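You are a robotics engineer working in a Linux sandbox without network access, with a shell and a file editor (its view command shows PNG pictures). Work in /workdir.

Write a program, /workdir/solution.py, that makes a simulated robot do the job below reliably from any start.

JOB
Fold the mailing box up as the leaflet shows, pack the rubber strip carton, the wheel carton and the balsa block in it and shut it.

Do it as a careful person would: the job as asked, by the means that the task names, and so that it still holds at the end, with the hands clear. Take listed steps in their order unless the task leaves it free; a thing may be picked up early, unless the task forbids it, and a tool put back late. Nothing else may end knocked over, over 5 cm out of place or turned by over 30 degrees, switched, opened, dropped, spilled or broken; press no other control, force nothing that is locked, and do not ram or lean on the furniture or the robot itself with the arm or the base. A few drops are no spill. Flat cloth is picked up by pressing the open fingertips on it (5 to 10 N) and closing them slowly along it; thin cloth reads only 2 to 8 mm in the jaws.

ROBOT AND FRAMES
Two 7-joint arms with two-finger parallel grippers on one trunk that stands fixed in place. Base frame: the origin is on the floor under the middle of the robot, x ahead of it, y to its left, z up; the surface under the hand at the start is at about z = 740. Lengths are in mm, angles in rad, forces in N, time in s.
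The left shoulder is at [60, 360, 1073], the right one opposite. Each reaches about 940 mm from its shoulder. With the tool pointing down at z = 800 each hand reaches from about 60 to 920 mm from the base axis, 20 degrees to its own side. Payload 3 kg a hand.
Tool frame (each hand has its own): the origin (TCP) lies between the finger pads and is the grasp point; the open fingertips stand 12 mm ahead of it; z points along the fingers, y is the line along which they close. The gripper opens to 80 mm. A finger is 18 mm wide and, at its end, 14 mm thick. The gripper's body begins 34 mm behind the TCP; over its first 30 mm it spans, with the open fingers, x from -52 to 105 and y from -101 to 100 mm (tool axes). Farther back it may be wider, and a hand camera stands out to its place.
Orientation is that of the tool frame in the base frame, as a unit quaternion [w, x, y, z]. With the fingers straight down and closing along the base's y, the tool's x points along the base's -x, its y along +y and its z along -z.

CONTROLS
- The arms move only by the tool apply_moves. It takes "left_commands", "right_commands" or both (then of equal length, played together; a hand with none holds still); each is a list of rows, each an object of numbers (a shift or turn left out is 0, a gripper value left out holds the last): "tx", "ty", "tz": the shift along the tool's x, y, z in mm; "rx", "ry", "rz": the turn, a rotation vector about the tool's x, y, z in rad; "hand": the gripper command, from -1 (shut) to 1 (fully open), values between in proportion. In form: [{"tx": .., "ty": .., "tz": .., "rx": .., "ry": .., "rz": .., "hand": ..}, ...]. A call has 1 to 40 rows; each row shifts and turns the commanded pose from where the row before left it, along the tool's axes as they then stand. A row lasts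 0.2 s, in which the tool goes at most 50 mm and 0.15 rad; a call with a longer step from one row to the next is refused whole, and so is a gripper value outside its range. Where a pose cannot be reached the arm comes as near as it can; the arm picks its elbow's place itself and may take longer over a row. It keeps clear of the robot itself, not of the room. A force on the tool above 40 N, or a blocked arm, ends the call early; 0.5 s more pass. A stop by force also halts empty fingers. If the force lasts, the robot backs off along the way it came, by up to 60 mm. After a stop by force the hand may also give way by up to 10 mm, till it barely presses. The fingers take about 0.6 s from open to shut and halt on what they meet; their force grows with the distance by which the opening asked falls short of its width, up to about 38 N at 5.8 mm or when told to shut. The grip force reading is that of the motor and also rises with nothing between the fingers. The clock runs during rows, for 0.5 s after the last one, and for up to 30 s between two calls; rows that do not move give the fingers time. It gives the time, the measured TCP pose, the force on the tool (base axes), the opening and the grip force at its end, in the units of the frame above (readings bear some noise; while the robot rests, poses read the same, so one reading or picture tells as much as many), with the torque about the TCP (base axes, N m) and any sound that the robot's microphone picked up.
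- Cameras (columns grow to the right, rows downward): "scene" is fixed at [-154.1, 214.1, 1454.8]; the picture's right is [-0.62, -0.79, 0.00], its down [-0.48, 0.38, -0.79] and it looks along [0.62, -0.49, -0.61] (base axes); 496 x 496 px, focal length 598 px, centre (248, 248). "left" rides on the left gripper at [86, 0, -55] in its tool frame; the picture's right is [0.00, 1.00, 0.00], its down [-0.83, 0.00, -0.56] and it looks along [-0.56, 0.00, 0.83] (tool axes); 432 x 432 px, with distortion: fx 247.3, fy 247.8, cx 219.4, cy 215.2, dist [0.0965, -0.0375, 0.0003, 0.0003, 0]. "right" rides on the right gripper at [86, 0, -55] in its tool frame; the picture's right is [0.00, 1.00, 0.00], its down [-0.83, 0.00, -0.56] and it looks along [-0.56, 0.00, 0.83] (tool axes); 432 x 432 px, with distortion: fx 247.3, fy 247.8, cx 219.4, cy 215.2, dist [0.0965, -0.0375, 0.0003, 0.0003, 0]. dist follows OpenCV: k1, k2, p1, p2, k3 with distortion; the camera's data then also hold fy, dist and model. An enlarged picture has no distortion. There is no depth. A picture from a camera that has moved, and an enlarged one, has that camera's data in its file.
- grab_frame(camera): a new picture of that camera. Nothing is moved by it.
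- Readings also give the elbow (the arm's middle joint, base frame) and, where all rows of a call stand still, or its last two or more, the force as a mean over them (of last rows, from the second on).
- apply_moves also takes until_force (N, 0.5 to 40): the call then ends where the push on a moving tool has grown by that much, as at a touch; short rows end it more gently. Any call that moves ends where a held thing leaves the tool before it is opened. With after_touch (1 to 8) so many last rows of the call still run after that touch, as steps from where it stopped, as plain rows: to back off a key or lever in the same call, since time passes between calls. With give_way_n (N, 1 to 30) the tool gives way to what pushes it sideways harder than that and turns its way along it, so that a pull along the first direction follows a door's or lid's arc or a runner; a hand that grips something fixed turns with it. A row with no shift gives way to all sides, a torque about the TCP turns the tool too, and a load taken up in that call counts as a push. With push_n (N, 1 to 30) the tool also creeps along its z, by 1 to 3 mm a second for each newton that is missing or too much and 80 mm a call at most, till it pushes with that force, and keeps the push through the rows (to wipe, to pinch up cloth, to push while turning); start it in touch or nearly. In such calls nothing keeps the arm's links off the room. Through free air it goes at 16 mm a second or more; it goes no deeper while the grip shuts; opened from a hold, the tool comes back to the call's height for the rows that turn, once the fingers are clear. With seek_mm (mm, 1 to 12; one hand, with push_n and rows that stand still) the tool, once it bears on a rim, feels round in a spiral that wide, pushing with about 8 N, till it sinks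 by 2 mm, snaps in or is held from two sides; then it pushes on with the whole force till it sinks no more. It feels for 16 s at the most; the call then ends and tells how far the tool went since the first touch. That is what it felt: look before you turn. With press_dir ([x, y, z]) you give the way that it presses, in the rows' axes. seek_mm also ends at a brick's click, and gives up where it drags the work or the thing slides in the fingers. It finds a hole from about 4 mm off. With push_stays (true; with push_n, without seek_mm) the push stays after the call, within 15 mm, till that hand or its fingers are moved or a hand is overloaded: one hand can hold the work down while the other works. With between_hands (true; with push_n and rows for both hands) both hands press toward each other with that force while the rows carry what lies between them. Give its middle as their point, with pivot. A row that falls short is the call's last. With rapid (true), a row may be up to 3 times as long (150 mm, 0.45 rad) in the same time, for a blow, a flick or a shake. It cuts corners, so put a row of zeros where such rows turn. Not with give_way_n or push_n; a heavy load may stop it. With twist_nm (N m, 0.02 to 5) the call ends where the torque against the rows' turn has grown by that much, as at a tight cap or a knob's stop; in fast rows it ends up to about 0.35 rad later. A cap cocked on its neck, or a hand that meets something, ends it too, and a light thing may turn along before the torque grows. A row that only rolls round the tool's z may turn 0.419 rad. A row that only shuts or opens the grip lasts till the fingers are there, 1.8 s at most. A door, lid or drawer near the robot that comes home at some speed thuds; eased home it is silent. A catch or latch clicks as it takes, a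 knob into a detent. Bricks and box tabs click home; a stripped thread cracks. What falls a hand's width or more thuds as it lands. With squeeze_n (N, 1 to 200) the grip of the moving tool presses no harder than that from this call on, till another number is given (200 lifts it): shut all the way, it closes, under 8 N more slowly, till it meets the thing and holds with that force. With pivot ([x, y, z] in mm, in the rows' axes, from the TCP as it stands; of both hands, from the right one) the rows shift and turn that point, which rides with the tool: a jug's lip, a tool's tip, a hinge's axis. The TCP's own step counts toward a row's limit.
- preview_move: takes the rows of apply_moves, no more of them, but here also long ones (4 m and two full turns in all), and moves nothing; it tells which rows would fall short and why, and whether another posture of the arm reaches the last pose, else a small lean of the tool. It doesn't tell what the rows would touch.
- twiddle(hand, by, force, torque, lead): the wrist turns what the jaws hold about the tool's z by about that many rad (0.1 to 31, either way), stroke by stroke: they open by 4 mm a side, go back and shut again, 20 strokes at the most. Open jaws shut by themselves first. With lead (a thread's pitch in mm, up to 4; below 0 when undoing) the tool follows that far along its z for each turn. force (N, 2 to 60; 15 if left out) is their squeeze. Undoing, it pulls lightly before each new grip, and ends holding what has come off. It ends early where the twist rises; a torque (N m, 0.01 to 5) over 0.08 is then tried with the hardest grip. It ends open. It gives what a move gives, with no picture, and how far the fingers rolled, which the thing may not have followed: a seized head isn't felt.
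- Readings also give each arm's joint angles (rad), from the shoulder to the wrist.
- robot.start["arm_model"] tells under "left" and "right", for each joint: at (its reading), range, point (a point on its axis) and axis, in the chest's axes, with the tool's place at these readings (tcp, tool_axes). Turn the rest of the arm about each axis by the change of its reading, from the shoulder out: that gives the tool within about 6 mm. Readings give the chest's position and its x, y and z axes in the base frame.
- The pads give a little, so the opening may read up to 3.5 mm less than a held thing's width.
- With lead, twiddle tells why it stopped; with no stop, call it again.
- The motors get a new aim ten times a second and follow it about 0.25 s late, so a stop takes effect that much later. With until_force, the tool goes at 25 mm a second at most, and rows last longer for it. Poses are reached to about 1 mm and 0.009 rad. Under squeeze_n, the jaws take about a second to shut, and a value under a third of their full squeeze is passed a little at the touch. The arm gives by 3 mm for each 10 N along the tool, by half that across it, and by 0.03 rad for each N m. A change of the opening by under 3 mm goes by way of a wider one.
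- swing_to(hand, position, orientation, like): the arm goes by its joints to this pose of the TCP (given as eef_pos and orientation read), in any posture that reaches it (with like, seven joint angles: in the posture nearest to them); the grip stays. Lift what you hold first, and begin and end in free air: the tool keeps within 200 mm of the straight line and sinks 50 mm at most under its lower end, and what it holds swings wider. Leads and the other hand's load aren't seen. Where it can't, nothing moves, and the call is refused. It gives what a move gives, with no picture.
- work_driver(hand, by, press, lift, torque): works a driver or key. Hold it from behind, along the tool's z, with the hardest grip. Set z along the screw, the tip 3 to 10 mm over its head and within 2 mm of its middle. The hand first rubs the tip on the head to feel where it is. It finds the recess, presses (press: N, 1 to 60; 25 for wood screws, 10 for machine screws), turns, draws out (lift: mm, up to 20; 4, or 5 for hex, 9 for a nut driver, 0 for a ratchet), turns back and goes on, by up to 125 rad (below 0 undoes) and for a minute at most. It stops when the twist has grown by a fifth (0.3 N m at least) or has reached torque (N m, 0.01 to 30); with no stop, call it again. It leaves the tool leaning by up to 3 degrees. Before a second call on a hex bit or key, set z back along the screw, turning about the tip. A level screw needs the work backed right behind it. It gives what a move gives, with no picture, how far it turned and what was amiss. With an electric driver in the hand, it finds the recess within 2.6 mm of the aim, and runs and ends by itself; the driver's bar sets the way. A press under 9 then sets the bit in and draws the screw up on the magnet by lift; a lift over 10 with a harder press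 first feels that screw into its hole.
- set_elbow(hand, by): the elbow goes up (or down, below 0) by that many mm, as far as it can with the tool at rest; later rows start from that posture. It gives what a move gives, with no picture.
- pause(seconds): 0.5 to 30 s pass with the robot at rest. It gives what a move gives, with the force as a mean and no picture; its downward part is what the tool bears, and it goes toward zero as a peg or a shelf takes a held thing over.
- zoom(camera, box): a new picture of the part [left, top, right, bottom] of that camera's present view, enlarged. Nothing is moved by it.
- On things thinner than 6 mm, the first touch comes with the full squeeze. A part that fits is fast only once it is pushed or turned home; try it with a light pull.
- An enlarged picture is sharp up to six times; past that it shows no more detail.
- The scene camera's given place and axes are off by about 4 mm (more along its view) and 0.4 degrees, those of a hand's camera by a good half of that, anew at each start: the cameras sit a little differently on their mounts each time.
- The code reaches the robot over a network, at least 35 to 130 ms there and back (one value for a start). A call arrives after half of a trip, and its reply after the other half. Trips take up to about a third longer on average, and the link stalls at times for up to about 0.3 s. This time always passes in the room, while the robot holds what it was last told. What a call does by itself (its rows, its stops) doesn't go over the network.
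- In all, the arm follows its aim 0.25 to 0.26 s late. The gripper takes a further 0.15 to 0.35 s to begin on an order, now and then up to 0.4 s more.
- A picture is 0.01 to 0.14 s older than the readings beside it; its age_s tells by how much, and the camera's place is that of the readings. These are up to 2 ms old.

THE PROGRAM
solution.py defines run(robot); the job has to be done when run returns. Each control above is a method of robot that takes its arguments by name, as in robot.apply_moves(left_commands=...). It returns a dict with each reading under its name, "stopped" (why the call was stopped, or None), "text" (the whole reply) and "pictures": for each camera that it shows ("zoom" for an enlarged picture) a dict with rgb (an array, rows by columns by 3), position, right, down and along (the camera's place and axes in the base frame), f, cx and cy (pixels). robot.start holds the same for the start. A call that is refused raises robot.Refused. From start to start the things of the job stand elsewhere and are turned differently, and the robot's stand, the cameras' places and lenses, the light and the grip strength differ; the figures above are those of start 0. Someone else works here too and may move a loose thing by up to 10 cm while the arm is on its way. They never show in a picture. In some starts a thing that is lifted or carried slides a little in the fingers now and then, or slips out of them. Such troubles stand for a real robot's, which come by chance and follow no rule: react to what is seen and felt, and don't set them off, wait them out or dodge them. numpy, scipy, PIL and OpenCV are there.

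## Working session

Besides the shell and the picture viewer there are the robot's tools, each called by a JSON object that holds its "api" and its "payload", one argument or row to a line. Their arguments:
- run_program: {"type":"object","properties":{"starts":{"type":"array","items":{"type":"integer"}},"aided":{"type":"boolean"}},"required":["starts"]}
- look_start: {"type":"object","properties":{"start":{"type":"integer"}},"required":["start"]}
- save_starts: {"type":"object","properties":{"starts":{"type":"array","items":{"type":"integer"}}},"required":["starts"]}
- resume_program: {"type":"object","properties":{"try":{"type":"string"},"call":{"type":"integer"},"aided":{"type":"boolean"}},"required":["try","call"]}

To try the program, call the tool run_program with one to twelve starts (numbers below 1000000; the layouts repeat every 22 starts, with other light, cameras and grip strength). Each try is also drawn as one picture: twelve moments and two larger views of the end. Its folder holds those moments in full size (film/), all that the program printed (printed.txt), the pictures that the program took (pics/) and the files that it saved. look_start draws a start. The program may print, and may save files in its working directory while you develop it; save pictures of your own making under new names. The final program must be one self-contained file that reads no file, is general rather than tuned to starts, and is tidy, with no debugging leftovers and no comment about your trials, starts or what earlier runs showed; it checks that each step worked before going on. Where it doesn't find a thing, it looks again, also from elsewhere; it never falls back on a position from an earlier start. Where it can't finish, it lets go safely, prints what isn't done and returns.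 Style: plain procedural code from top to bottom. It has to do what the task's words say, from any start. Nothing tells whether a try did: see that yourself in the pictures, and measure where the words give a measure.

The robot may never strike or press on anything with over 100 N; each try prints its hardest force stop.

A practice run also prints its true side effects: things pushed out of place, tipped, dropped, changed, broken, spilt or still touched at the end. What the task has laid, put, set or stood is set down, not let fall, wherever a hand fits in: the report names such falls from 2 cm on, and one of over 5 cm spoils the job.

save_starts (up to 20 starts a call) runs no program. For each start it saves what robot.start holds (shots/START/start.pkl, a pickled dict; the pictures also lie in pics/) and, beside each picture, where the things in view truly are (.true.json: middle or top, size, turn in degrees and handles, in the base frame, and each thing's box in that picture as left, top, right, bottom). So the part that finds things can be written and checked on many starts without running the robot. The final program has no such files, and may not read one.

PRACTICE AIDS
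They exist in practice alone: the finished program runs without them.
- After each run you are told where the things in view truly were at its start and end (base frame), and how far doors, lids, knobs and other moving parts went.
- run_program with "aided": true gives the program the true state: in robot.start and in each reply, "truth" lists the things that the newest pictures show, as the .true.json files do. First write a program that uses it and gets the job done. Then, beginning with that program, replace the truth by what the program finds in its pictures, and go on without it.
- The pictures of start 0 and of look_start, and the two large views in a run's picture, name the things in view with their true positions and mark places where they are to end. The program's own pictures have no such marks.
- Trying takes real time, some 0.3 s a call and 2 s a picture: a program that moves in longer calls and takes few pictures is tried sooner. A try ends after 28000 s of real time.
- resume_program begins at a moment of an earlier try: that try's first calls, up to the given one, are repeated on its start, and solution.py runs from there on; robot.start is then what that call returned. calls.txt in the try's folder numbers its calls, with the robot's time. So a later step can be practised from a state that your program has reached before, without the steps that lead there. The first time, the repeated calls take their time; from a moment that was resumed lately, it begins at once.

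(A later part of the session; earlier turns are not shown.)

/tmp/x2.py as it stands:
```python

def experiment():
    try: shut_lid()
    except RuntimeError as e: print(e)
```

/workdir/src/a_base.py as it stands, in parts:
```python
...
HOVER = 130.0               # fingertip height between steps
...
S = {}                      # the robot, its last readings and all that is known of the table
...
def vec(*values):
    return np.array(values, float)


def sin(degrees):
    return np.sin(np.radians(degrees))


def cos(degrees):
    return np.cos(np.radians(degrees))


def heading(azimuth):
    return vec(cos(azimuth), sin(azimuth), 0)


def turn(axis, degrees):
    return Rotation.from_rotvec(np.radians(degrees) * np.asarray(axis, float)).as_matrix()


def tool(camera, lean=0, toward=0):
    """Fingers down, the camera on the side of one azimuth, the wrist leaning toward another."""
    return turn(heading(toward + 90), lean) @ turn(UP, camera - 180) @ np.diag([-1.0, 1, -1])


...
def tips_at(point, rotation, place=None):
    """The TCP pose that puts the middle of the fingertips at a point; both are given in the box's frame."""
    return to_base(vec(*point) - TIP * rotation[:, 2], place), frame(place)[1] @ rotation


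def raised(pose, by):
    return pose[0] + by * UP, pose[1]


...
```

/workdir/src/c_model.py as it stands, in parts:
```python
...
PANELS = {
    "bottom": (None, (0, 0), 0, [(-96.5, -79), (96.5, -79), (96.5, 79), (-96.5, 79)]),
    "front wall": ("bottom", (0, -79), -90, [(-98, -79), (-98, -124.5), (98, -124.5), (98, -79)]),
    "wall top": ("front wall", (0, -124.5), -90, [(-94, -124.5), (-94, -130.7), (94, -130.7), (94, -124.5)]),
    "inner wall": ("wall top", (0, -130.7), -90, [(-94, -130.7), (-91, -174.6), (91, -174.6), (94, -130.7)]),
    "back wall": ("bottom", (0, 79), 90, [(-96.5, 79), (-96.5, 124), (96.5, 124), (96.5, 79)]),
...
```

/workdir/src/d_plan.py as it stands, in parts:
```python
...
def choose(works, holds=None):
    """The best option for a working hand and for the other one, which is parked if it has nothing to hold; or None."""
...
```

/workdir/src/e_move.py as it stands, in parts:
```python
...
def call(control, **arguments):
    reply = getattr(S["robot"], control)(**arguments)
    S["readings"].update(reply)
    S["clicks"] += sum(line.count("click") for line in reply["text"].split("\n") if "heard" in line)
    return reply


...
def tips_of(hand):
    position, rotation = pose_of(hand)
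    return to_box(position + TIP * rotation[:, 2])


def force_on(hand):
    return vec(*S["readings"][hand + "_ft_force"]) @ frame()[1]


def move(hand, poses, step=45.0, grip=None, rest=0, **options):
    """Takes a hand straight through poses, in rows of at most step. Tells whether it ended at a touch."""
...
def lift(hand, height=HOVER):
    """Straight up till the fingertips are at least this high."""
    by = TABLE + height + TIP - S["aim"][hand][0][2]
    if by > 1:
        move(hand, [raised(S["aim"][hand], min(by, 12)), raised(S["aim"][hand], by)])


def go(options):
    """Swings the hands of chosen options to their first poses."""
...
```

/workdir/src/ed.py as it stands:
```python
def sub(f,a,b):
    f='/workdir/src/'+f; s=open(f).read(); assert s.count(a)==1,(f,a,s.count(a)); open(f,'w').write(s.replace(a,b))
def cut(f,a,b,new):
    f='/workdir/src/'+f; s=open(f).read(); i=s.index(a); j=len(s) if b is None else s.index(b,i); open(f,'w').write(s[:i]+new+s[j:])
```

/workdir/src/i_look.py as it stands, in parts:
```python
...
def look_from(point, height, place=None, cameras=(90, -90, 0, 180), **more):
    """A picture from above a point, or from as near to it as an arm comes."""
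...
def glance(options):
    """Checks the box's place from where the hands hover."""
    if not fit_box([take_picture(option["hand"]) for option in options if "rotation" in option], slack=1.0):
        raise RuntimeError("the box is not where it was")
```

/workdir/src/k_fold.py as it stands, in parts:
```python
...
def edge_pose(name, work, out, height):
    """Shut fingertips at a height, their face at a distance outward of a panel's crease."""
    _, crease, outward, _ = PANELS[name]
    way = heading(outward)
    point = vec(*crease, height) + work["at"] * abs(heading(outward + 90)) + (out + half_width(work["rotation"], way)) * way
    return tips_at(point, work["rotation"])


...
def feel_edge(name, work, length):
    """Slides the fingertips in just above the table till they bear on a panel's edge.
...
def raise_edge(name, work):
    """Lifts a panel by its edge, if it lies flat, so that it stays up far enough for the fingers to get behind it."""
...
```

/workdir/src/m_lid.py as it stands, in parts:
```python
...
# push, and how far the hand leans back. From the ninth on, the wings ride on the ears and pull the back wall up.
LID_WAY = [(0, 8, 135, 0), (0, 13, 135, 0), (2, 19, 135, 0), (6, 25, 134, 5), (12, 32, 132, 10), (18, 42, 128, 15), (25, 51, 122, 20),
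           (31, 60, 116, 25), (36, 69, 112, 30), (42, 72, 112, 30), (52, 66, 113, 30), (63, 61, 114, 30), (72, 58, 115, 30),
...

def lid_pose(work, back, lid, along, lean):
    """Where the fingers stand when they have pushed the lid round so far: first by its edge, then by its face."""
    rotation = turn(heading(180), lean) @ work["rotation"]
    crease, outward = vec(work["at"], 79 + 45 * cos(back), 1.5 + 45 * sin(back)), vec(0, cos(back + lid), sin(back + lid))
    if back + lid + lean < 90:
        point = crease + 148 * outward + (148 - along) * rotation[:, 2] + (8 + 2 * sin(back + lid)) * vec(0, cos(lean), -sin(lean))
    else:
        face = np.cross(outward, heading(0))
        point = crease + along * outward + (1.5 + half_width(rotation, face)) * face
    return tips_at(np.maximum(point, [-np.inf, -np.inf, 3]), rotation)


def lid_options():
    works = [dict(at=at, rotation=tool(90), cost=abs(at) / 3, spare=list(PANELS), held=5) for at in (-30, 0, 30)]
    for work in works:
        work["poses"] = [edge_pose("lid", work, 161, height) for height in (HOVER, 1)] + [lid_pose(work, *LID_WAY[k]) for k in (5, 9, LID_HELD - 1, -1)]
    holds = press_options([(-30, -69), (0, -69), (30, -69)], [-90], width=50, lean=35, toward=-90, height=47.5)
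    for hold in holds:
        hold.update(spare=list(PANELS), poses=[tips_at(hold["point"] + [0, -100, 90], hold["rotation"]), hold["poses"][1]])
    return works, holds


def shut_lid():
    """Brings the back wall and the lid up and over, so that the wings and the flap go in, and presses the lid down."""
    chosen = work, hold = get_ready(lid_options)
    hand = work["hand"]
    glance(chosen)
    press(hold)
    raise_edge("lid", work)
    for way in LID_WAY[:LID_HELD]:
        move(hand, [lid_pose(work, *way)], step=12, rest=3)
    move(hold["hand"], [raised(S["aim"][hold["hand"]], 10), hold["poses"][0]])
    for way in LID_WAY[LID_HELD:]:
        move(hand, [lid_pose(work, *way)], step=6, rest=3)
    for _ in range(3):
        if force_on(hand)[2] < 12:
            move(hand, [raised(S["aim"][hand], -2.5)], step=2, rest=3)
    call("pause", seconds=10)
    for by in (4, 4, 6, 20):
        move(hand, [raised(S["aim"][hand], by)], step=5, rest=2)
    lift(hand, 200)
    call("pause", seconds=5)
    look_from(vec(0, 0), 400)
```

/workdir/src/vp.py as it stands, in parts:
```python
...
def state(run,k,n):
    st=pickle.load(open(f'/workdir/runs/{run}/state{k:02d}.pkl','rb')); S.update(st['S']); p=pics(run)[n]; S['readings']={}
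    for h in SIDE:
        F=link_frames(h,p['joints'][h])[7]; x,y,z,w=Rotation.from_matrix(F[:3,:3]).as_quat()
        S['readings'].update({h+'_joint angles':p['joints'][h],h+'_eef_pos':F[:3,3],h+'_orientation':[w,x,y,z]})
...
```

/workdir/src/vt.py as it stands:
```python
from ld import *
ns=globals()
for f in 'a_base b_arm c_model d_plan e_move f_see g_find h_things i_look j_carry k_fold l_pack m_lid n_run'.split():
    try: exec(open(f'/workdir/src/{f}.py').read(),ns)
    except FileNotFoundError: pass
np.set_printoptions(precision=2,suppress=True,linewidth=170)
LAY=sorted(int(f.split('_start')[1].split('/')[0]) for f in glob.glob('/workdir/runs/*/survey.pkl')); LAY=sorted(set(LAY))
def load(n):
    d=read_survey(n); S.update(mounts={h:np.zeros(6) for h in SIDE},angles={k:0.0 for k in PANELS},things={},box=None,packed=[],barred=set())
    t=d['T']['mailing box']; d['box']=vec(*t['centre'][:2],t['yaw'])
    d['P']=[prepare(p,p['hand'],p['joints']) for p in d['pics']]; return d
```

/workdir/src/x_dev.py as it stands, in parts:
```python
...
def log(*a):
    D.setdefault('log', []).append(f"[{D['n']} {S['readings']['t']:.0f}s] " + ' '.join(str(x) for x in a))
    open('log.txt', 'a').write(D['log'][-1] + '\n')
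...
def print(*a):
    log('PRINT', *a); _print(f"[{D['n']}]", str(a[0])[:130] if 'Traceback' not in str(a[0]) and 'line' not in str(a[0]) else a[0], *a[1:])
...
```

```bash
cd /workdir/src; cat > lg <<'E'
#!/bin/sh
# lg RUN FROM TO [width] [sed-expr to drop]: compact log between call numbers; angles only when changed
python3 - "$@" <<'P'
import sys,re
run,a,b=sys.argv[1],int(sys.argv[2]),int(sys.argv[3]); w=int(sys.argv[4]) if len(sys.argv)>4 else 170
last={}
for l in open(f'/workdir/runs/{run}/log.txt'):
    m=re.match(r'\[(\d+) \d+s\]',l)
    if not m or not a<=int(m[1])<=b: continue
    l=m[1]+l[m.end():].rstrip()
    for x,y in (('box off',''),('other F','o'),(' tilt 0',''),(' z 0',''),(' z 1',''),(' . ',' '),(' tips','')): l=l.replace(x,y)
    if ' F [' in l:
        def f(m):
            if last.get(m[1])==m[2]: return ''
            last[m[1]]=m[2]; return m[0]
        l=re.sub(r'\b(LS|RS|LF|RF|LB|RB|FW|WT|IW|BW|LID|LW|RW|FL)(-?\d+)',f,l)
        l=re.sub(r'-?\d+\.\d*',lambda m:str(round(float(m[0]))) ,l) if w!=171 else l
    print(re.sub(r' +',' ',l).replace('[ ','[').replace(' ]',']')[:w])
P
E
./lg 051_start13 368 420
```

```text
368 go l90@0 r-90@-30,-69
372 fit True (96, 190) moved [-1.2 -0.3 -0.1] [-0. -0.8] yaw -0.0
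373 r [-30 -70 56] F [-1 0 0] w 50 | o [0 0 0] | LS90 RS90 LF90 RF90 LB91 RB88 FW89 WT83 IW96 LW86 RW94 FL101 | [0 -1] yaw 0
374 r [-29 -69 54] F [-3 0 5] w 50 | o [0 0 -1] | | [0 -1] yaw 0
375 r [-29 -69 53] F [-4 1 16] w 50 | o [-1 0 -1] | | [0 -1] yaw 0
376 r [-29 -69 53] F [-5 0 21] w 50 | o [0 -1 0] | | [0 -1] yaw 0
377 r [-29 -69 53] F [-6 1 25] w 50 | o [0 0 0] | WT87 IW92 | [0 -1] yaw 0
378 l [-1 294 3] F [0 0 0] w 0 | o [-7 2 25] | WT89 IW90 | [0 -1] yaw 0
379 l [0 291 2] F [0 0 0] w 0 | o [-6 1 23] | | [1 -1] yaw 0
380 l [-1 284 2] F [0 1 0] w 0 | o [-6 1 24] | | [1 -1] yaw 0
381 l [-1 281 1] F [0 2 0] w 0 | o [-6 0 24] | | [1 -1] yaw 0
382 l [1 278 1] F [1 9 2] w 0 | o [-4 -2 22] | FW91 WT90 IW89 | [2 -4] yaw 0
383 l [0 260 67] F [1 11 3] w 0 | o [0 -4 19] | WT93 IW86 BW3 LID23 FL105 | [2 -6] yaw 0
384 l [-1 284 5] F [1 0 1] w 0 | o [-2 -6 20] | LID9 FL101 | [2 -6] yaw 0
385 l [0 275 1] F [0 0 0] w 0 | o [-3 -4 21] | | [2 -6] yaw 0
386 l [0 279 9] F [-1 -1 -1] w 0 | o [-2 -5 21] | | [2 -6] yaw 0
387 l [0 277 22] F [0 0 0] w 0 | o [-1 -4 20] | | [2 -6] yaw 0
388 l [0 272 43] F [0 1 0] w 0 | o [-2 -5 20] | | [2 -6] yaw 0
389 l [0 259 68] F [0 0 0] w 0 | o [-2 -4 20] | | [2 -6] yaw 0
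390 l [0 236 97] F [0 0 0] w 0 | o [-2 -4 19] | | [2 -6] yaw 0
391 l [0 200 122] F [-1 0 1] w 0 | o [0 -4 20] | | [2 -6] yaw 0
392 l [0 160 137] F [0 0 0] w 0 | o [-1 -4 21] | | [2 -6] yaw 0
393 l [0 126 142] F [0 -1 0] w 0 | o [-1 -4 18] | | [2 -6] yaw 0
394 l [0 94 138] F [0 0 0] w 0 | o [-2 -5 20] | | [2 -6] yaw 0
395 l [0 73 137] F [0 0 1] w 0 | o [0 -4 22] | | [2 -6] yaw 0
396 l [0 59 140] F [0 0 0] w 0 | o [-1 -4 20] | | [2 -6] yaw 0
397 l [0 40 139] F [0 0 1] w 0 | o [-1 -3 20] | | [2 -6] yaw 0
398 l [0 22 136] F [1 0 0] w 0 | o [-1 -4 20] | | [2 -6] yaw 0
399 l [0 2 122] F [0 0 -1] w 0 | o [-1 -4 20] | | [2 -6] yaw 0
400 r [-28 -169 142] F [-1 1 -1] w 50 | o [0 0 -1] | FW89 | [2 -6] yaw 0
401 l [0 -14 105] F [-1 0 0] w 0 | o [0 0 -1] | | [2 -6] yaw 0
402 l [0 -25 89] F [0 0 0] w 0 | o [0 0 0] | | [2 -6] yaw 0
403 l [0 -32 70] F [0 0 0] w 0 | o [1 0 0] | | [2 -6] yaw 0
404 l [-1 -35 56] F [0 0 -1] w 0 | o [0 0 0] | | [2 -6] yaw 0
405 l [-1 -36 51] F [0 -1 0] w 0 | o [1 0 -1] | | [2 -6] yaw 0
406 l [0 -36 47] F [0 1 -1] w 0 | o [0 0 -1] | | [2 -6] yaw 0
407 l [0 -36 45] F [0 0 0] w 0 | o [0 -1 0] | | [2 -6] yaw 0
408 l [0 -36 43] F [0 0 0] w 0 | o [0 0 0] | | [2 -6] yaw 0
409 l [0 -36 43] F [0 0 0] w 0 | o [-1 0 0] | | [2 -6] yaw 0
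410 l [0 -36 47] F [0 0 0] w 0 | o [0 0 0] | | [2 -6] yaw 0
411 l [0 -36 51] F [0 -1 0] w 0 | o [0 0 0] | | [2 -6] yaw 0
412 l [0 -36 57] F [0 0 0] w 0 | o [-1 0 0] | | [2 -6] yaw 0
413 l [0 -36 76] F [0 -1 0] w 0 | o [0 0 1] | | [2 -6] yaw 0
414 l [0 -36 200] F [-1 1 -1] w 0 | o [1 0 0] | | [2 -6] yaw 0
415 l [0 -36 200] F [0 -1 0] w 0 | o [0 -1 -1] | | [2 -6] yaw 0
415 go l- r-
```

```bash
cd /workdir/src; python3 - <<'E'
from ed import *
cut('m_lid.py','LID_WAY = [','def lid_pose','''LID_WAY = [(18, 42, 138, 0), (25, 51, 127, 12), (31, 60, 117, 22), (36, 69, 112, 30), (42, 72, 112, 30), (52, 66, 113, 30),
           (63, 61, 114, 30), (72, 58, 115, 30), (78, 62, 115, 30), (82, 68, 115, 30), (85, 75, 115, 25), (87, 83, 115, 20),
           (89, 88, 115, 15), (90, 90, 115, 10)]
LID_HELD = 9                # for so many of them the other hand holds the box


''')
sub('m_lid.py','for k in (5, 9, LID_HELD - 1, -1)','for k in (0, 4, LID_HELD - 1, -1)')
sub('m_lid.py','''    raise_edge("lid", work)
''','''    length, height = feel_edge("lid", work, 148)
    move(hand, [edge_pose("lid", work, (length - 4) * cos(angle), (length - 1) * sin(angle) + height) for angle in (0, 1, 3, 7, 13, 20)], step=8, rest=3)
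    move(hand, [edge_pose("lid", work, (length - 4) * cos(angle), (length - 1) * sin(angle) + height) for angle in (27, 34, 42)], step=10, rest=3)
''')
E
./mkd ../runs/050_start13/state14.pkl /tmp/x2.py
```

```text
resume at call 368 after crease the flap
```

{"api": "resume_program", "payload": {
  "try": "050_start13",
  "call": 368,
  "aided": true
}}

```text
start 13: the program ran to its end; ended at 852 s after 40 calls; force stops 0; side effects: none; picture: runs/052_start13/film.png
truly, at the start (base frame, mm): mailing box middle [544.0, 217.0, 741.0], turned 75.0 degrees; rubber strip carton middle [865.0, 116.0, 754.0], turned 153.0 degrees; mailing box inside top [543.0, 217.0, 743.0], turned 75.0 degrees; wheel carton middle [782.0, 15.0, 753.0], turned 27.0 degrees; balsa block middle [706.0, -98.0, 752.0], turned 28.0 degrees; box leaflet middle [759.0, 470.0, 873.0], turned -50.0 degrees; mailing box right side middle [575.0, 332.0, 741.0], turned to 0.0 degrees (shut 90.0, open 0.0); mailing box right front ear middle [676.0, 305.0, 741.0], turned to -0.0 degrees (shut 90.0, open 0.0); mailing box right back ear middle [477.0, 358.0, 741.0], turned to 0.0 degrees (shut 90.0, open 0.0); mailing box front wall middle [643.0, 191.0, 741.0], turned to -0.0 degrees (shut 90.0, open 0.0); mailing box back wall middle [446.0, 243.0, 741.0], turned to -0.0 degrees (shut 90.0, open 0.0); mailing box wall top middle [668.0, 184.0, 741.0], turned to -0.0 degrees (shut 90.0, open 0.0); mailing box inner wall middle [692.0, 178.0, 741.0], turned to 0.0 degrees (shut 90.0, open 0.0); mailing box right lid wing middle [378.0, 374.0, 741.0], turned to 0.0 degrees (shut 90.0, open 0.0); mailing box lid middle [353.0, 268.0, 741.0], turned to -0.0 degrees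 (shut 90.0, open 0.0); mailing box left side middle [514.0, 102.0, 741.0], turned to 0.0 degrees (shut 90.0, open 0.0)
truly, at the end (base frame, mm): mailing box middle [649.0, 0.0, 741.0], turned 38.0 degrees; rubber strip carton middle [610.0, -7.0, 757.0], turned -122.0 degrees; mailing box inside top [648.0, 2.0, 743.0], turned 38.0 degrees; wheel carton middle [659.0, 44.0, 756.0], turned 28.0 degrees; balsa block middle [664.0, -16.0, 755.0], turned 41.0 degrees; mailing box lid flap middle [591.0, 76.0, 897.0], turned to 100.5 degrees (shut 90.0, open 0.0); mailing box lid middle [577.0, 94.0, 828.0], turned to 78.1 degrees (shut 90.0, open 0.0); mailing box left lid wing middle [515.0, 23.0, 829.0], turned to 89.0 degrees (shut 90.0, open 0.0); mailing box right lid wing middle [659.0, 135.0, 829.0], turned to 94.4 degrees (shut 90.0, open 0.0); mailing box left back ear middle [549.0, 11.0, 764.0], turned to 103.6 degrees (shut 90.0, open 0.0); mailing box back wall middle [587.0, 80.0, 748.0], turned to 15.5 degrees (shut 90.0, open 0.0); mailing box right back ear middle [679.0, 94.0, 764.0], turned to 142.0 degrees (shut 90.0, open 0.0); mailing box left side middle [573.0, -59.0, 764.0], turned to 89.1 degrees (shut 90.0, open 0.0); mailing box right side middle [726.0, 60.0, 764.0], turned to 89.1 degrees (shut 90.0, open 0.0); mailing box wall top middle [696.0, -60.0, 787.0], turned to 90.1 degrees (shut 90.0, open 0.0); mailing box inner wall middle [693.0, -57.0, 764.0], turned to 89.0 degrees (shut 90.0, open 0.0)
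truly, parts that move: mailing box right side turns from 90 (shut) to 0 (open) degrees: 0 at the start, 0 to 89.9 on the way, 89.1 at the end; mailing box right front ear turns from 90 (shut) to 0 (open) degrees: -0 at the start, -0 to -0 on the way, -0 at the end; mailing box right back ear turns from 90 (shut) to 0 (open) degrees: 0 at the start, 0 to 172 on the way, 142 at the end; mailing box front wall turns from 90 (shut) to 0 (open) degrees: -0 at the start, -0 to 90.6 on the way, 89.3 at the end; mailing box back wall turns from 90 (shut) to 0 (open) degrees: -0 at the start, -0.1 to 32.8 on the way, 15.5 at the end; mailing box wall top turns from 90 (shut) to 0 (open) degrees: -0 at the start, -0 to 90.2 on the way, 90.1 at the end; mailing box inner wall turns from 90 (shut) to 0 (open) degrees: 0 at the start, 0 to 96 on the way, 89 at the end; mailing box right lid wing turns from 90 (shut) to 0 (open) degrees: 0 at the start, 0 to 113.5 on the way, 94.4 at the end
t 852.0 LS89 RS89 LF90 RF90 LB104 RB142 FW89 WT90 IW89 BW16 LID78 LW89 RW94 FL100
```

```bash
cd /workdir/src; ./lg 052_start13 368 430
```

```text
368 go l90@0 r-90@-30,-69
372 fit True (97, 190) moved [-1.1 -0.6 -0.1] [0.2 -0.5] yaw -0.1
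373 r [-30 -70 57] F [0 -1 0] w 50 | o [-1 0 0] | LS90 RS90 LF90 RF90 LB91 RB88 FW89 WT83 IW96 LW86 RW94 FL101 | [0 0] yaw 0
374 r [-30 -69 54] F [-1 1 7] w 50 | o [0 -1 1] | | [0 0] yaw 0
375 r [-30 -69 53] F [-4 1 18] w 50 | o [0 -1 -1] | | [0 0] yaw 0
376 r [-29 -69 53] F [-6 1 22] w 50 | o [-1 0 1] | WT84 IW95 | [0 0] yaw 0
377 l [-1 294 5] F [0 -1 1] w 0 | o [-5 1 23] | WT86 IW93 | [0 0] yaw 0
378 l [0 290 3] F [-1 -1 0] w 0 | o [-6 1 22] | | [0 0] yaw 0
379 l [0 284 1] F [0 0 0] w 0 | o [-6 1 23] | | [0 0] yaw 0
380 l [0 281 1] F [0 2 0] w 0 | o [-6 1 21] | | [1 -1] yaw 0
381 l [0 279 1] F [0 8 1] w 0 | o [-2 -1 21] | FW91 WT87 IW92 | [1 -3] yaw 0
382 l [1 270 50] F [1 9 3] w 0 | o [-2 -3 20] | BW6 LID12 | [1 -4] yaw 0
383 l [0 240 99] F [1 5 4] w 0 | o [-2 -3 20] | LID41 | [1 -4] yaw 0
384 l [0 207 134] F [0 0 1] w 0 | o [-2 -2 19] | BW9 LID49 | [1 -4] yaw 0
385 l [0 162 144] F [1 1 6] w 0 | o [-2 -3 20] | WT88 IW91 LID77 | [1 -4] yaw 0
386 l [-1 126 146] F [-1 0 11] w 0 | o [-1 -2 20] | LID91 | [1 -4] yaw 0
387 l [-1 94 142] F [0 2 9] w 0 | o [-1 -2 19] | LB112 LID103 | [1 -4] yaw 0
388 l [0 74 142] F [1 3 11] w 0 | o [0 0 0] | LS89 LB126 FW89 WT90 IW89 LID104 LW87 | [-1 -23] yaw -2
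389 l [0 60 142] F [0 2 4] w 0 | o [0 0 1] | RB102 LID103 | [-2 -38] yaw -2
390 l [0 40 142] F [0 2 7] w 0 | o [1 -1 0] | LB125 LID104 | [-2 -58] yaw -2
391 l [0 22 141] F [0 -2 14] w 0 | o [0 0 0] | LB129 RB111 LID105 LW90 | [-1 -72] yaw -2
392 l [0 3 122] F [0 0 2] w 0 | o [0 1 0] | LB140 RB138 BW3 LID112 LW102 RW103 | [-1 -72] yaw -2
393 r [-28 -169 144] F [0 1 0] w 50 | o [-1 -1 1] | LB139 RB137 BW4 LID111 | [-2 -74] yaw -2
394 l [0 -13 105] F [1 -1 2] w 0 | o [0 0 0] | LB157 RB154 LID120 RW105 | [-1 -75] yaw -2
395 l [0 -24 88] F [1 1 2] w 0 | o [0 0 -1] | LB166 RB163 BW6 LID128 LW101 RW104 | [-1 -75] yaw -2
396 l [-1 -31 72] F [-1 0 6] w 0 | o [1 0 1] | LB170 RB168 BW18 | [-1 -75] yaw -2
397 l [-1 -36 62] F [-1 -2 11] w 0 | o [-1 0 0] | LB172 RB172 BW28 LW102 | [-1 -74] yaw -2
398 l [-1 -39 59] F [-2 -4 18] w 0 | o [0 -1 1] | RS89 BW31 LW105 RW106 | [-1 -74] yaw -2
399 l [0 -38 56] F [0 -4 13] w 0 | o [0 0 0] | BW33 LID129 LW113 RW113 | [-1 -72] yaw -2
400 l [0 -37 56] F [-1 -1 5] w 0 | o [0 -1 0] | RW114 | [-2 -71] yaw -2
401 l [0 -36 58] F [-1 1 1] w 0 | o [0 0 0] | BW32 LID128 LW111 RW111 | [-1 -72] yaw -3
402 l [0 -35 64] F [-1 0 0] w 0 | o [0 0 0] | BW28 LID127 LW101 RW101 FL100 | [-1 -75] yaw -2
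403 l [0 -36 83] F [-1 1 1] w 0 | o [0 0 0] | LB171 RB169 BW23 LID122 LW98 RW100 | [-1 -77] yaw -2
404 l [0 -36 200] F [-1 0 0] w 0 | o [1 0 0] | LB104 RB142 LID78 LW89 RW94 | [-2 -79] yaw -2
405 l [0 -36 200] F [0 0 0] w 0 | o [0 0 0] | | [-2 -79] yaw -2
405 go l- r-
```

```bash
cd /workdir/src; ./lg 052_start13 380 392 171; grep -n "FW" ../runs/049_start0/log.txt | sed -n 1,34p | cut -c1-200 | sed -E 's/ +/ /g; s/LS.*RB[0-9]+//; s/box off.*//' 
```

```text
380 l [-0.3 281.4 0.6] F [-0.4 2.3 0.5] w 0.0 | o [-5.8 1. 21.1] | LS90 RS90 LF90 RF90 LB91 RB88 FW89 WT86 IW93 LW86 RW94 FL101 | [0.9 -1.2] yaw -0.1
381 l [0.2 279.1 0.7] F [0.3 7.8 0.6] w 0.0 | o [-1.7 -1.1 21.1] | FW91 WT87 IW92 | [1. -2.6] yaw -0.1
382 l [0.6 270.3 50.3] F [1.3 9.1 2.6] w 0.0 | o [-1.7 -2.8 20.2] | BW6 LID12 | [1.2 -4.] yaw -0.1
383 l [0.1 240.2 98.8] F [1.4 5.4 4.1] w 0.0 | o [-2.1 -3.4 19.9] | LID41 | [1.2 -4.] yaw -0.1
384 l [-0.5 206.7 133.9] F [-0.1 0.2 1.1] w 0.0 | o [-2.3 -2.5 19.4] | BW9 LID49 | [1.2 -4.] yaw -0.1
385 l [-0.5 161.7 143.7] F [1.3 1.1 5.5] w 0.0 | o [-1.8 -2.6 20.4] | WT88 IW91 LID77 | [1.2 -4.] yaw -0.1
386 l [-0.6 125.7 146.1] F [-1.2 0.5 11.3] w 0.0 | o [-0.9 -2.5 19.5] | LID91 | [1.2 -4.] yaw -0.1
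387 l [-0.7 94.5 141.6] F [-0.5 1.9 8.8] w 0.0 | o [-1.4 -2.5 19.4] | LB112 LID103 | [1.2 -4.] yaw -0.1
388 l [0.5 74.1 141.5] F [1.3 3.2 11.4] w 0.0 | o [0.1 -0.1 -0.5] | LS89 LB126 FW89 WT90 IW89 LID104 LW87 | [-0.7 -23.3] yaw -2.1
389 l [0.1 59.5 141.7] F [0.3 1.7 4.5] w 0.0 | o [-0.5 -0.3 1.1] | RB102 LID103 | [-1.5 -38.3] yaw -2.1
390 l [-0.4 40.2 141.5] F [-0.2 2. 6.6] w 0.0 | o [1. -0.6 0.3] | LB125 LID104 | [-2. -57.5] yaw -2.1
391 l [-0.2 22.4 140.6] F [0.4 -1.8 13.8] w 0.0 | o [-0.3 0.1 -0.4] | LB129 RB111 LID105 LW90 | [-1.4 -72.4] yaw -2.1
392 l [-0.1 2.6 122.5] F [-0.4 0. 2.3] w 0.0 | o [0.5 0.8 0.2] | LB140 RB138 BW3 LID112 LW102 RW103 | [-1.4 -72.4] yaw -2.1
202:[201 449s] . r tips [ -5.2 -123.9 77.8] F [-0.4 -0.7 -0.4] w 0.2 | other F [ 1.3 4.9 19.8] |  FW2 WT10 | 
203:[202 451s] . r tips [ -4.6 -189.1 15.3] F [-0.3 0.6 0.5] w 0.2 | other F [ 1. 5.6 20.9] |  FW2 WT10 | 
204:[203 453s] . r tips [ -4.6 -124.3 75.4] F [0.6 0. 0.4] w 0.2 | other F [ 2.6 4.3 20. ] |  FW2 WT10 | 
205:[204 456s] . r tips [ -4.7 -123.7 74.9] F [-0.6 0.1 -0.9] w 44.1 | other F [ 1.4 4.2 19.4] |  FW2 WT10 | 
206:[205 457s] . r tips [ -5. -201.2 4.4] F [-0.1 -0.2 -0.8] w 0.0 | other F [ 1.3 3.9 19.5] |  FW2 WT10 | 
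207:[206 458s] . r tips [ -4.9 -197.3 2.3] F [ 0.6 0. -0.3] w 0.0 | other F [ 1.6 3.6 20.5] |  FW2 WT10 | 
208:[207 460s] . r tips [ -5.2 -191.6 2.3] F [-0.5 0.7 0.1] w 0.0 | other F [ 1.1 2.9 20.4] |  FW2 WT10 | 
209:[208 461s] . r tips [ -5.2 -187.5 1.4] F [ 0.1 -0.2 -0.8] w 0.0 | other F [ 1.9 2.4 19.2] |  FW2 WT10 | 
211:[210 465s] . r tips [ -4.2 -122.8 77.2] F [-1.4 -1.5 0.5] w 0.0 | other F [ 1.4 3.9 20.1] |  FW53 WT26 IW8 | 
212:[211 467s] . r tips [ -4.9 -188.3 15.7] F [-0.5 0.7 0.1] w 0.0 | other F [ 1.6 5.3 20.8] |  FW23 WT13 | 
213:[212 469s] . r tips [ -6. -124.8 74. ] F [-0.6 -1. -2.2] w 0.0 | other F [ 0.9 2.6 19.2] |  FW55 WT22 IW6 | 
214:[213 472s] . r tips [ -5.7 -124.8 75.9] F [ 0.7 -2.3 3.8] w 43.5 | other F [ 1.1 3. 19.6] |  FW68 WT27 IW8 | 
215:[214 475s] . r tips [ -4.6 -78.4 47. ] F [3.3 0. 6.4] w 43.7 | other F [ 0.2 1.6 20.3] |  FW90 WT90 IW10 | 
216:[215 477s] . r tips [ -5.2 -71.1 5.9] F [0.7 3.5 1.7] w 44.0 | other F [ 1.1 1.4 19.4] |  FW90 WT97 IW54 | 
217:[216 479s] . r tips [ -5.7 -75.9 5.5] F [-2.3 -3. 0.4] w 8.8 | other F [-0.1 1.9 19.7] |  FW90 WT71 IW109 | 
218:[217 480s] . r tips [ -4.9 -74.3 5.5] F [ 0.3 -0.9 -0.5] w 29.8 | other F [ 0.2 1.9 19.6] |  FW90 WT74 IW104 | 
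219:[218 481s] . r tips [ -4.7 -75.9 58.4] F [ 0.1 -0.2 -0.9] w 29.8 | other F [-1. 0.6 17.9] |  FW90 WT75 IW103 | 
220:[219 482s] . r tips [ -4.1 -75.6 52.7] F [ 0.1 -0.5 -0.5] w 0.0 | other F [ 0.8 1.8 19.2] |  FW90 WT76 IW103 | 
222:[220 485s] . r tips [ -4.4 -75.1 48. ] F [-5. 0.9 21.3] w 0.0 | other F [ 1.2 1.4 18.2] |  FW89 WT87 IW92 | 
223:[221 486s] . r tips [ -7.9 -74.7 130. ] F [ 0.1 0.2 -0.6] w 0.0 | other F [ 0.5 0.7 19. ] |  FW89 WT87 IW92 | 
224:[222 487s] . l tips [96.5 49.1 22.2] F [ 0.1 -0.9 0.7] w 29.8 | other F [0.6 0.7 0.1] |  FW89 WT87 IW92 | 
225:[223 489s] . l tips [ 96.2 49.1 131.5] F [-0.6 0.5 0.3] w 29.8 | other F [-0.1 -0. 0.1] |  FW89 WT87 IW92 | 
226:[223 489s] done roll in the front wall cpu 4  FW89 WT87 IW92 
230:[227 499s] . r tips [-266.2 -210.9 32.4] F [-0.2 0.3 0.7] w 64.9 | other F [ 0.8 0.2 -0.9] |  FW89 WT87 IW92 | 
231:[228 501s] . r tips [-267.6 -211.1 7. ] F [-0.1 -0. -0.5] w 64.9 | other F [-0.1 -0.3 0. ] |  FW89 WT87 IW92 | 
232:[229 503s] . r tips [-267.7 -211. 7.2] F [-0. -0.4 0. ] w 43.6 | other F [-1.3 -0.2 -0.1] |  FW89 WT87 IW92 | 
233:[230 505s] . r tips [-264.9 -211.3 40.5] F [ 0.7 0.6 -0.5] w 43.6 | other F [ 0.8 0.5 -0.1] |  FW89 WT87 IW92 | 
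234:[231 506s] . r tips [-264.2 -210.5 20.2] F [-0.4 0.5 -0.7] w 43.6 | other F [-0.3 -0.3 0.3] |  FW89 WT87 IW92 | 
236:[232 508s] . r tips [-265.3 -210.3 6.8] F [ 0.6 -0.2 0.6] w 43.6 | other F [-0.5 0. -0.3] |  FW89 WT87 IW92 | 
237:[233 509s] . r tips [-265.3 -210.3 6.8] F [ 0. -0.3 -0.2] w 50.8 | other F [0. 0.5 0.3] |  FW89 WT87 IW92 | 
238:[234 511s] . r tips [-269.6 -208.7 133.1] F [ 0.7 -0.2 -0.4] w 50.8 | other F [ 0.1 -0.2 0.1] |  FW89 WT87 IW92 | 
241:[238 517s] . r tips [-264.2 -212.7 32.3] F [ 0.9 -0.1 0.2] w 64.8 | other F [ 0.2 0.6 -0.2] |  FW89 WT87 IW92 | 
242:[239 519s] . r tips [-265.6 -213.8 7.1] F [-0.9 -0.3 0.8] w 64.8 | other F [-0.1 -0.2 -0.2] |  FW89 WT87 IW92 | 
243:[240 520s] . r tips [-265.8 -213.4 7.1] F [-0.2 -0.5 0. ] w 43.6 | other F [-0.6 0.2 0.4] |  FW89 WT87 IW92 | 
```

View /workdir/runs/052_start13/film.png

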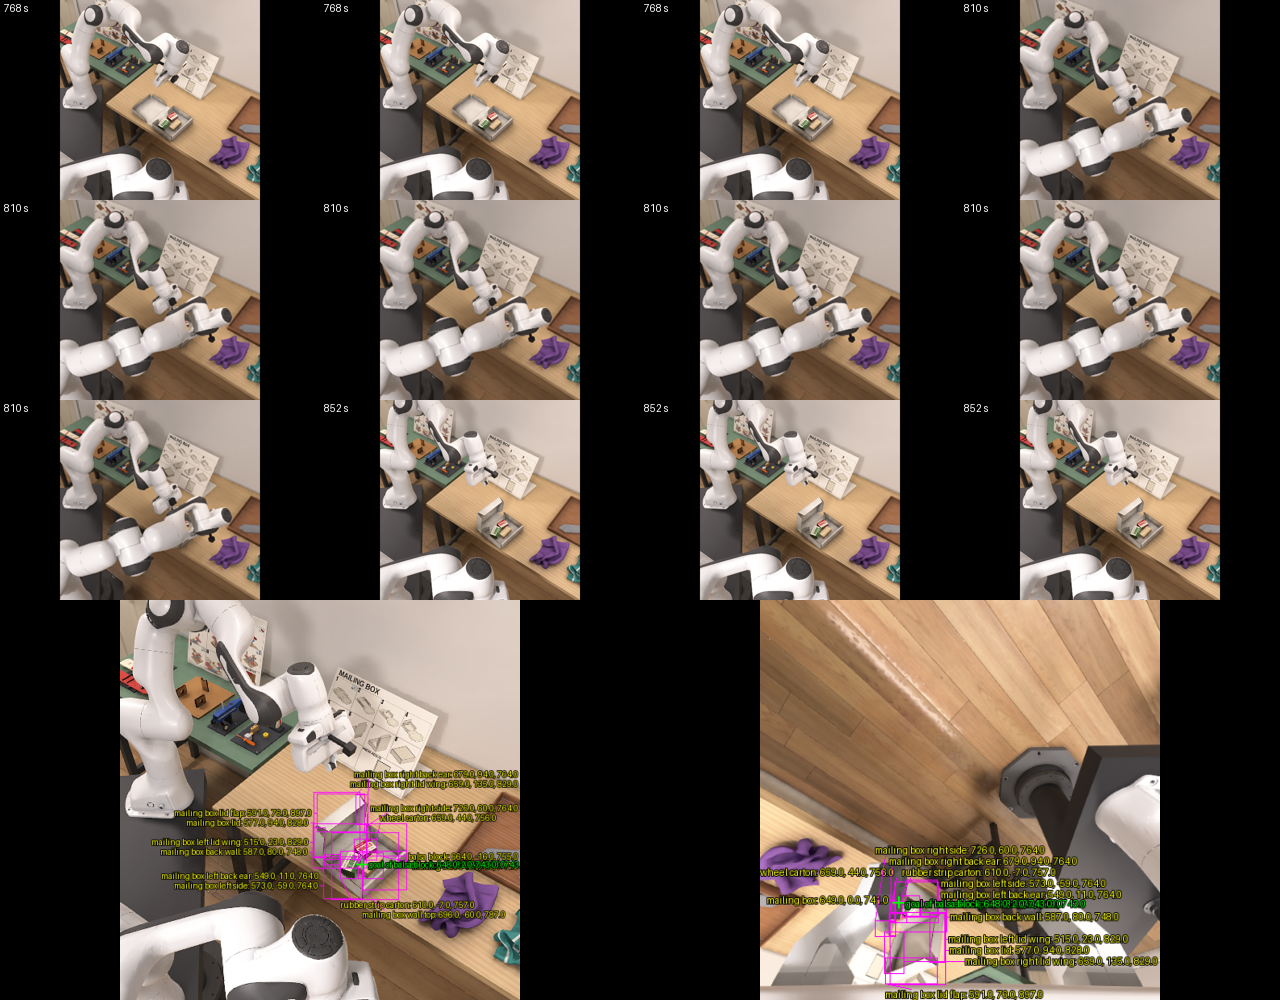

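```bash
cd /workdir/src; cat > m_lid.py <<'E'


# ---------------------------------------------------------------- the lid

def finger_pose(work, y, z, lean):
    """An open hand that leans back, with the leading corner of one fingertip at a point. The rest passes beside the box."""
    rotation = turn(heading(180), lean) @ work["rotation"]
    return tips_at(vec(work["at"] + 47 * np.sign(work["at"]), y + 9 * cos(lean), z - 9 * sin(lean)), rotation)


def on_lid(back, slope, along):
    """A point of the lid's outer face, with the back wall at an angle and the lid at a slope to the table."""
    return (79 + 45 * cos(back) + along * cos(slope) + 1.5 * sin(slope), 1.5 + 45 * sin(back) + along * sin(slope) - 1.5 * cos(slope))


def lid_options():
    works = [dict(at=at, rotation=tool(camera), spare=list(PANELS)) for at in (-78, 78) for camera in (90, -90)]
    for work in works:
        work["poses"] = [finger_pose(work, *way) for way in ((285, HOVER, 0), (285, 1, 0), (195, 105, 25), (126, 119, 25), (126, 9, 25), (70, 55, 25), (17, 48, 0))]
    rotation = tool(-90, 40, -90)
    holds = [dict(point=vec(x, -87.4, 33), rotation=rotation, spare=list(PANELS)) for x in (-40, 40)]
    for hold in holds:
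        hold["poses"] = [tips_at(hold["point"] + [0, -10, rise], rotation) for rise in (HOVER - 33, 0)]
    return works, holds


def feel(hand, pose_at, distances, force):
    for distance in distances:
        move(hand, [pose_at(distance)], step=3, rest=3)
        if abs(force_on(hand)[1]) > force:
            return distance
    raise RuntimeError("nothing felt")


def shut_lid():
    """Brings the back wall and the lid up and over, so that the wings and the flap go in, and presses the lid down."""
    works, holds = lid_options()
    chosen = work, hold = choose([w for w in works if w["at"] * SGN > 0], [h for h in holds if h["point"][0] * SGN > 0])
    go(chosen)
    hand = work["hand"]
    glance(chosen)
    move(hold["hand"], [tips_at(hold["point"] + [0, -10, 0], hold["rotation"])], grip=80)
    move(hold["hand"], [tips_at(hold["point"], hold["rotation"])], step=4)
    move(hand, [finger_pose(work, 285, 60, 0), finger_pose(work, 285, 4, 0)], grip=80)
    move(hand, [finger_pose(work, 281, 2.5, 0)], step=3)
    height = 1.2 - 0.7 * (tips_of(hand)[2] - 2.5)
    length = feel(hand, lambda y: finger_pose(work, y, height, 0), np.arange(274, 250, -2.5), 4) - 124
    move(hand, [finger_pose(work, 124 + (length - 1) * cos(a), height + (length + 2) * sin(a), 0) for a in (0, 1, 3, 7, 13, 20)], step=8, rest=3)
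    move(hand, [finger_pose(work, 124 + (length - 1) * cos(a), height + (length + 2) * sin(a), lean) for a, lean in ((27, 5), (34, 15), (42, 25))], step=10, rest=3)
    for y, z in ((195, 105), (160, 116), (124, 119), (123, 70), (126, 30), (130, 9.5)):
        move(hand, [finger_pose(work, y, z, 25)], step=15, rest=3)
    y = feel(hand, lambda y: finger_pose(work, y, 9.5, 25), np.arange(126, 100, -2.5), 5)
    bite = 126 - y
    for back, slope, along, share in ((8, 86, 8, 1), (20, 86, 8, 1), (35, 88, 8, 0.9), (50, 98, 8, 0.7), (65, 115, 8, 0.5), (80, 133, 9, 0.4), (89, 145, 11, 0.4)):
        y, z = on_lid(back, slope, along)
        move(hand, [finger_pose(work, y - share * bite, z, 25)], step=5, rest=3)
    call("pause", seconds=8)
    for back, slope, along, lean in ((88, 152, 25, 20), (88, 160, 40, 12), (88, 170, 52, 5), (89, 177, 60, 0), (89, 180, 62, 0), (89, 183, 63, 0)):
        y, z = on_lid(back, slope, along)
        move(hand, [finger_pose(work, y - 2, z, lean)], step=5, rest=3)
    call("pause", seconds=10)
    for by in (3, 3, 6, 20):
        move(hand, [raised(S["aim"][hand], by)], step=5, rest=2)
    move(hold["hand"], [raised(hold["poses"][1], 0), hold["poses"][0]])
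    lift(hand, 200)
    look_from(vec(0, 0), 400)
E
cat > /tmp/t.py <<'E'
exec(open('/workdir/src/vp.py').read().split("if __name__")[0])
state('050_start13',14,368)
works,holds=lid_options()
for SGN in (-1,1):
  c=choose([w for w in works if w["at"] * SGN > 0], [h for h in holds if h["point"][0] * SGN > 0]); print(c and [(o['hand'],o.get('at'),o.get('point'),o['rotation'][:,0]) for o in c])
E
python3 /tmp/t.py
```

```text
None
[('left', 78, None, array([ 0., -1.,  0.])), ('right', None, array([ 40. , -87.4,  33. ]), array([ 0.  , -0.77, -0.64]))]
```

```bash
cd /workdir/src; ./mkd ../runs/050_start13/state14.pkl /tmp/x2.py 'SGN=1'
```

```text
resume at call 368 after crease the flap
```

{"api": "resume_program", "payload": {
  "try": "050_start13",
  "call": 368,
  "aided": true
}}

```text
start 13: the program ran to its end; ended at 798 s after 16 calls; force stops 1, the hardest at 46 N; side effects: spares pack front is still touched; spares pack lid is still touched; spares pack flap is still touched; picture: runs/053_start13/film.png
truly, at the start (base frame, mm): mailing box middle [544.0, 217.0, 741.0], turned 75.0 degrees; rubber strip carton middle [865.0, 116.0, 754.0], turned 153.0 degrees; mailing box inside top [543.0, 217.0, 743.0], turned 75.0 degrees; wheel carton middle [782.0, 15.0, 753.0], turned 27.0 degrees; balsa block middle [706.0, -98.0, 752.0], turned 28.0 degrees; box leaflet middle [759.0, 470.0, 873.0], turned -50.0 degrees; mailing box right side middle [575.0, 332.0, 741.0], turned to 0.0 degrees (shut 90.0, open 0.0); mailing box right front ear middle [676.0, 305.0, 741.0], turned to -0.0 degrees (shut 90.0, open 0.0); mailing box right back ear middle [477.0, 358.0, 741.0], turned to 0.0 degrees (shut 90.0, open 0.0); mailing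 box front wall middle [643.0, 191.0, 741.0], turned to -0.0 degrees (shut 90.0, open 0.0); mailing box back wall middle [446.0, 243.0, 741.0], turned to -0.0 degrees (shut 90.0, open 0.0); mailing box wall top middle [668.0, 184.0, 741.0], turned to -0.0 degrees (shut 90.0, open 0.0); mailing box inner wall middle [692.0, 178.0, 741.0], turned to 0.0 degrees (shut 90.0, open 0.0); mailing box right lid wing middle [378.0, 374.0, 741.0], turned to 0.0 degrees (shut 90.0, open 0.0); mailing box lid middle [353.0, 268.0, 741.0], turned to -0.0 degrees (shut 90.0, open 0.0); mailing box left side middle [514.0, 102.0, 741.0], turned to 0.0 degrees (shut 90.0, open 0.0)
truly, at the end (base frame, mm): mailing box middle [606.0, 51.0, 742.0], turned 39.0 degrees; rubber strip carton middle [554.0, 52.0, 757.0], turned -134.0 degrees; mailing box wall top middle [654.0, -7.0, 788.0], turned to 83.0 degrees (shut 90.0, open 0.0); mailing box front wall middle [656.0, -10.0, 765.0], turned to 89.6 degrees (shut 90.0, open 0.0); mailing box right lid wing middle [577.0, 231.0, 814.0], turned to 94.4 degrees (shut 90.0, open 0.0); mailing box right side middle [681.0, 112.0, 765.0], turned to 89.9 degrees (shut 90.0, open 0.0); mailing box lid flap middle [481.0, 206.0, 867.0], turned to 100.6 degrees (shut 90.0, open 0.0); mailing box lid middle [499.0, 183.0, 801.0], turned to 50.8 degrees (shut 90.0, open 0.0); mailing box left side middle [531.0, -9.0, 765.0], turned to 89.7 degrees (shut 90.0, open 0.0); mailing box right back ear middle [613.0, 156.0, 764.0], turned to 87.9 degrees (shut 90.0, open 0.0); mailing box left back ear middle [503.0, 65.0, 764.0], turned to 90.6 degrees (shut 90.0, open 0.0); mailing box back wall middle [542.0, 130.0, 742.0], turned to 1.5 degrees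 (shut 90.0, open 0.0); mailing box left lid wing middle [434.0, 116.0, 814.0], turned to 86.1 degrees (shut 90.0, open 0.0); box leaflet middle [759.0, 470.0, 873.0], turned -50.0 degrees; polishing cloth middle [887.0, -189.0, 754.0], its own corners [[756.0, -217.0, 755.0], [836.0, -259.0, 741.0], [983.0, -123.0, 741.0], [866.0, -86.0, 741.0]], 38% lying open; propeller unit middle [326.0, 609.0, 771.0], turned -45.0 degrees
truly, parts that move: mailing box right side turns from 90 (shut) to 0 (open) degrees: 0 at the start, 0 to 89.9 on the way, 89.9 at the end; mailing box right front ear turns from 90 (shut) to 0 (open) degrees: -0 at the start, -0 to -0 on the way, -0 at the end; mailing box right back ear turns from 90 (shut) to 0 (open) degrees: 0 at the start, 0 to 87.9 on the way, 87.9 at the end; mailing box front wall turns from 90 (shut) to 0 (open) degrees: -0 at the start, -0 to 90.6 on the way, 89.6 at the end; mailing box back wall turns from 90 (shut) to 0 (open) degrees: -0 at the start, -0 to 7.4 on the way, 1.5 at the end; mailing box wall top turns from 90 (shut) to 0 (open) degrees: -0 at the start, -0 to 83 on the way, 83 at the end; mailing box inner wall turns from 90 (shut) to 0 (open) degrees: 0 at the start, 0 to 96 on the way, 96 at the end; mailing box right lid wing turns from 90 (shut) to 0 (open) degrees: 0 at the start, 0 to 94.4 on the way, 94.4 at the end
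[384] the left hand did not get through: stopped in row 2 (left hand): the force on the tool passed its limit at 46 N (the readings are 
t 797.8 LS90 RS90 LF90 RF90 LB91 RB88 FW89 WT83 IW96 LID51 LW86 RW94 FL101
```

```bash
cd /workdir/src; ./lg 053_start13 368 440 171
```

```text
368 go l-90@78 r-90@40,-87
372 fit True (98, 168) moved [-1.9 -0.9 -0.3] [0.9 -0.9] yaw 0.1
373 r [40.3 -98.2 33.4] F [-0.5 0. 0.5] w 80.0 | o [-0.5 -0.3 -0.5] | LS90 RS90 LF90 RF90 LB91 RB88 FW89 WT83 IW96 LW86 RW94 FL101 | [0.9 -0.9] yaw 0.1
374 r [39.9 -88.6 33.4] F [-0.8 -0.1 -0.1] w 80.0 | o [-0.2 -0.4 -0.6] | | [0.9 -0.9] yaw 0.1
375 l [124.8 295.2 3.7] F [-0.8 -0.6 0.] w 79.8 | o [1.1 -0.4 -0.6] | | [0.8 0.5] yaw 0.1
376 l [125.1 291.2 2.8] F [0.1 0. 0.5] w 79.8 | o [-0.1 0.8 0.3] | | [0.8 0.5] yaw 0.1
377 l [125.7 283.3 1.4] F [-1.2 0.1 0.7] w 79.8 | o [0.4 0.5 -0.3] | | [0.8 0.5] yaw 0.1
378 l [124.8 281.5 1.2] F [0.4 1.1 -0.5] w 79.7 | o [0. -0.9 -0.7] | | [0.1 -0.2] yaw 0.1
379 l [125.7 279.9 1.2] F [0.2 3.6 0.9] w 79.7 | o [-0.3 -2.7 0.] | FW90 | [0.2 -1.6] yaw 0.1
380 l [125.7 277.7 1.4] F [1.5 5.5 1.7] w 79.7 | o [-0.8 -5.7 0.] | | [-0.3 -3.8] yaw 0.1
381 l [126. 268.8 50.] F [0.9 6.7 0.7] w 79.7 | o [-1. -6.7 1.] | BW7 LID10 | [-0.1 -5.2] yaw 0.1 tilt 1
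382 l [125.8 239.8 94.7] F [1.2 5.5 4.] w 79.7 | o [-0.2 -7. 0.6] | BW4 LID36 | [-0.1 -5.2] yaw 0.1 tilt 1
383 l [127.1 209.6 111.8] F [4.3 24.4 30.2] w 79.2 | o [-2. -16.1 3.4] | FW91 LID52 | [0.4 -10.9] yaw -0.9 z 3 tilt 1
384 STOP apply_moves stopped in row 2 (left hand): the force on the tool passed its limit at 46 N (the readings are from after the
384 l [126.3 207. 113.4] F [-0.5 1.4 2.3] w 79.8 | o [0.1 -3.5 -0.5] | FW89 LID51 | [-0.9 -12.4] yaw -0.9
384 PRINT the left hand did not get through: stopped in row 2 (left hand): the force on the tool passed its limit at 46 N (the readings are from after the stop); the comma
```

```bash
cd /workdir/src; python3 - <<'E'
from ed import *
cut('m_lid.py','''    move(hand, [finger_pose(work, 124 + (length - 1) * cos(a), height + (length + 2) * sin(a), lean)''','    y = feel(','''    move(hand, [finger_pose(work, 124 + (length - 1) * cos(a), height + (length + 2) * sin(a), 0) for a in (27, 34, 42)], step=10)
    move(hand, [finger_pose(work, *way) for way in ((262, 80, 5), (285, 45, 15), (282, 10, 20))], step=20, rest=3)
    for radius, a, lean in ((138, 3.6, 20), (135, 15, 20), (132, 28, 22), (128, 45, 25), (125, 60, 25), (123, 75, 25), (122, 89, 25)):
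        move(hand, [finger_pose(work, 124 + radius * cos(a), 1.5 + radius * sin(a), lean)], step=10, rest=3)
    for y, z in ((123, 70), (126, 30), (130, 9.5)):
        move(hand, [finger_pose(work, y, z, 25)], step=15, rest=3)
''')
E
./mkd ../runs/050_start13/state14.pkl /tmp/x2.py 'SGN=1'
```

```text
resume at call 368 after crease the flap
```

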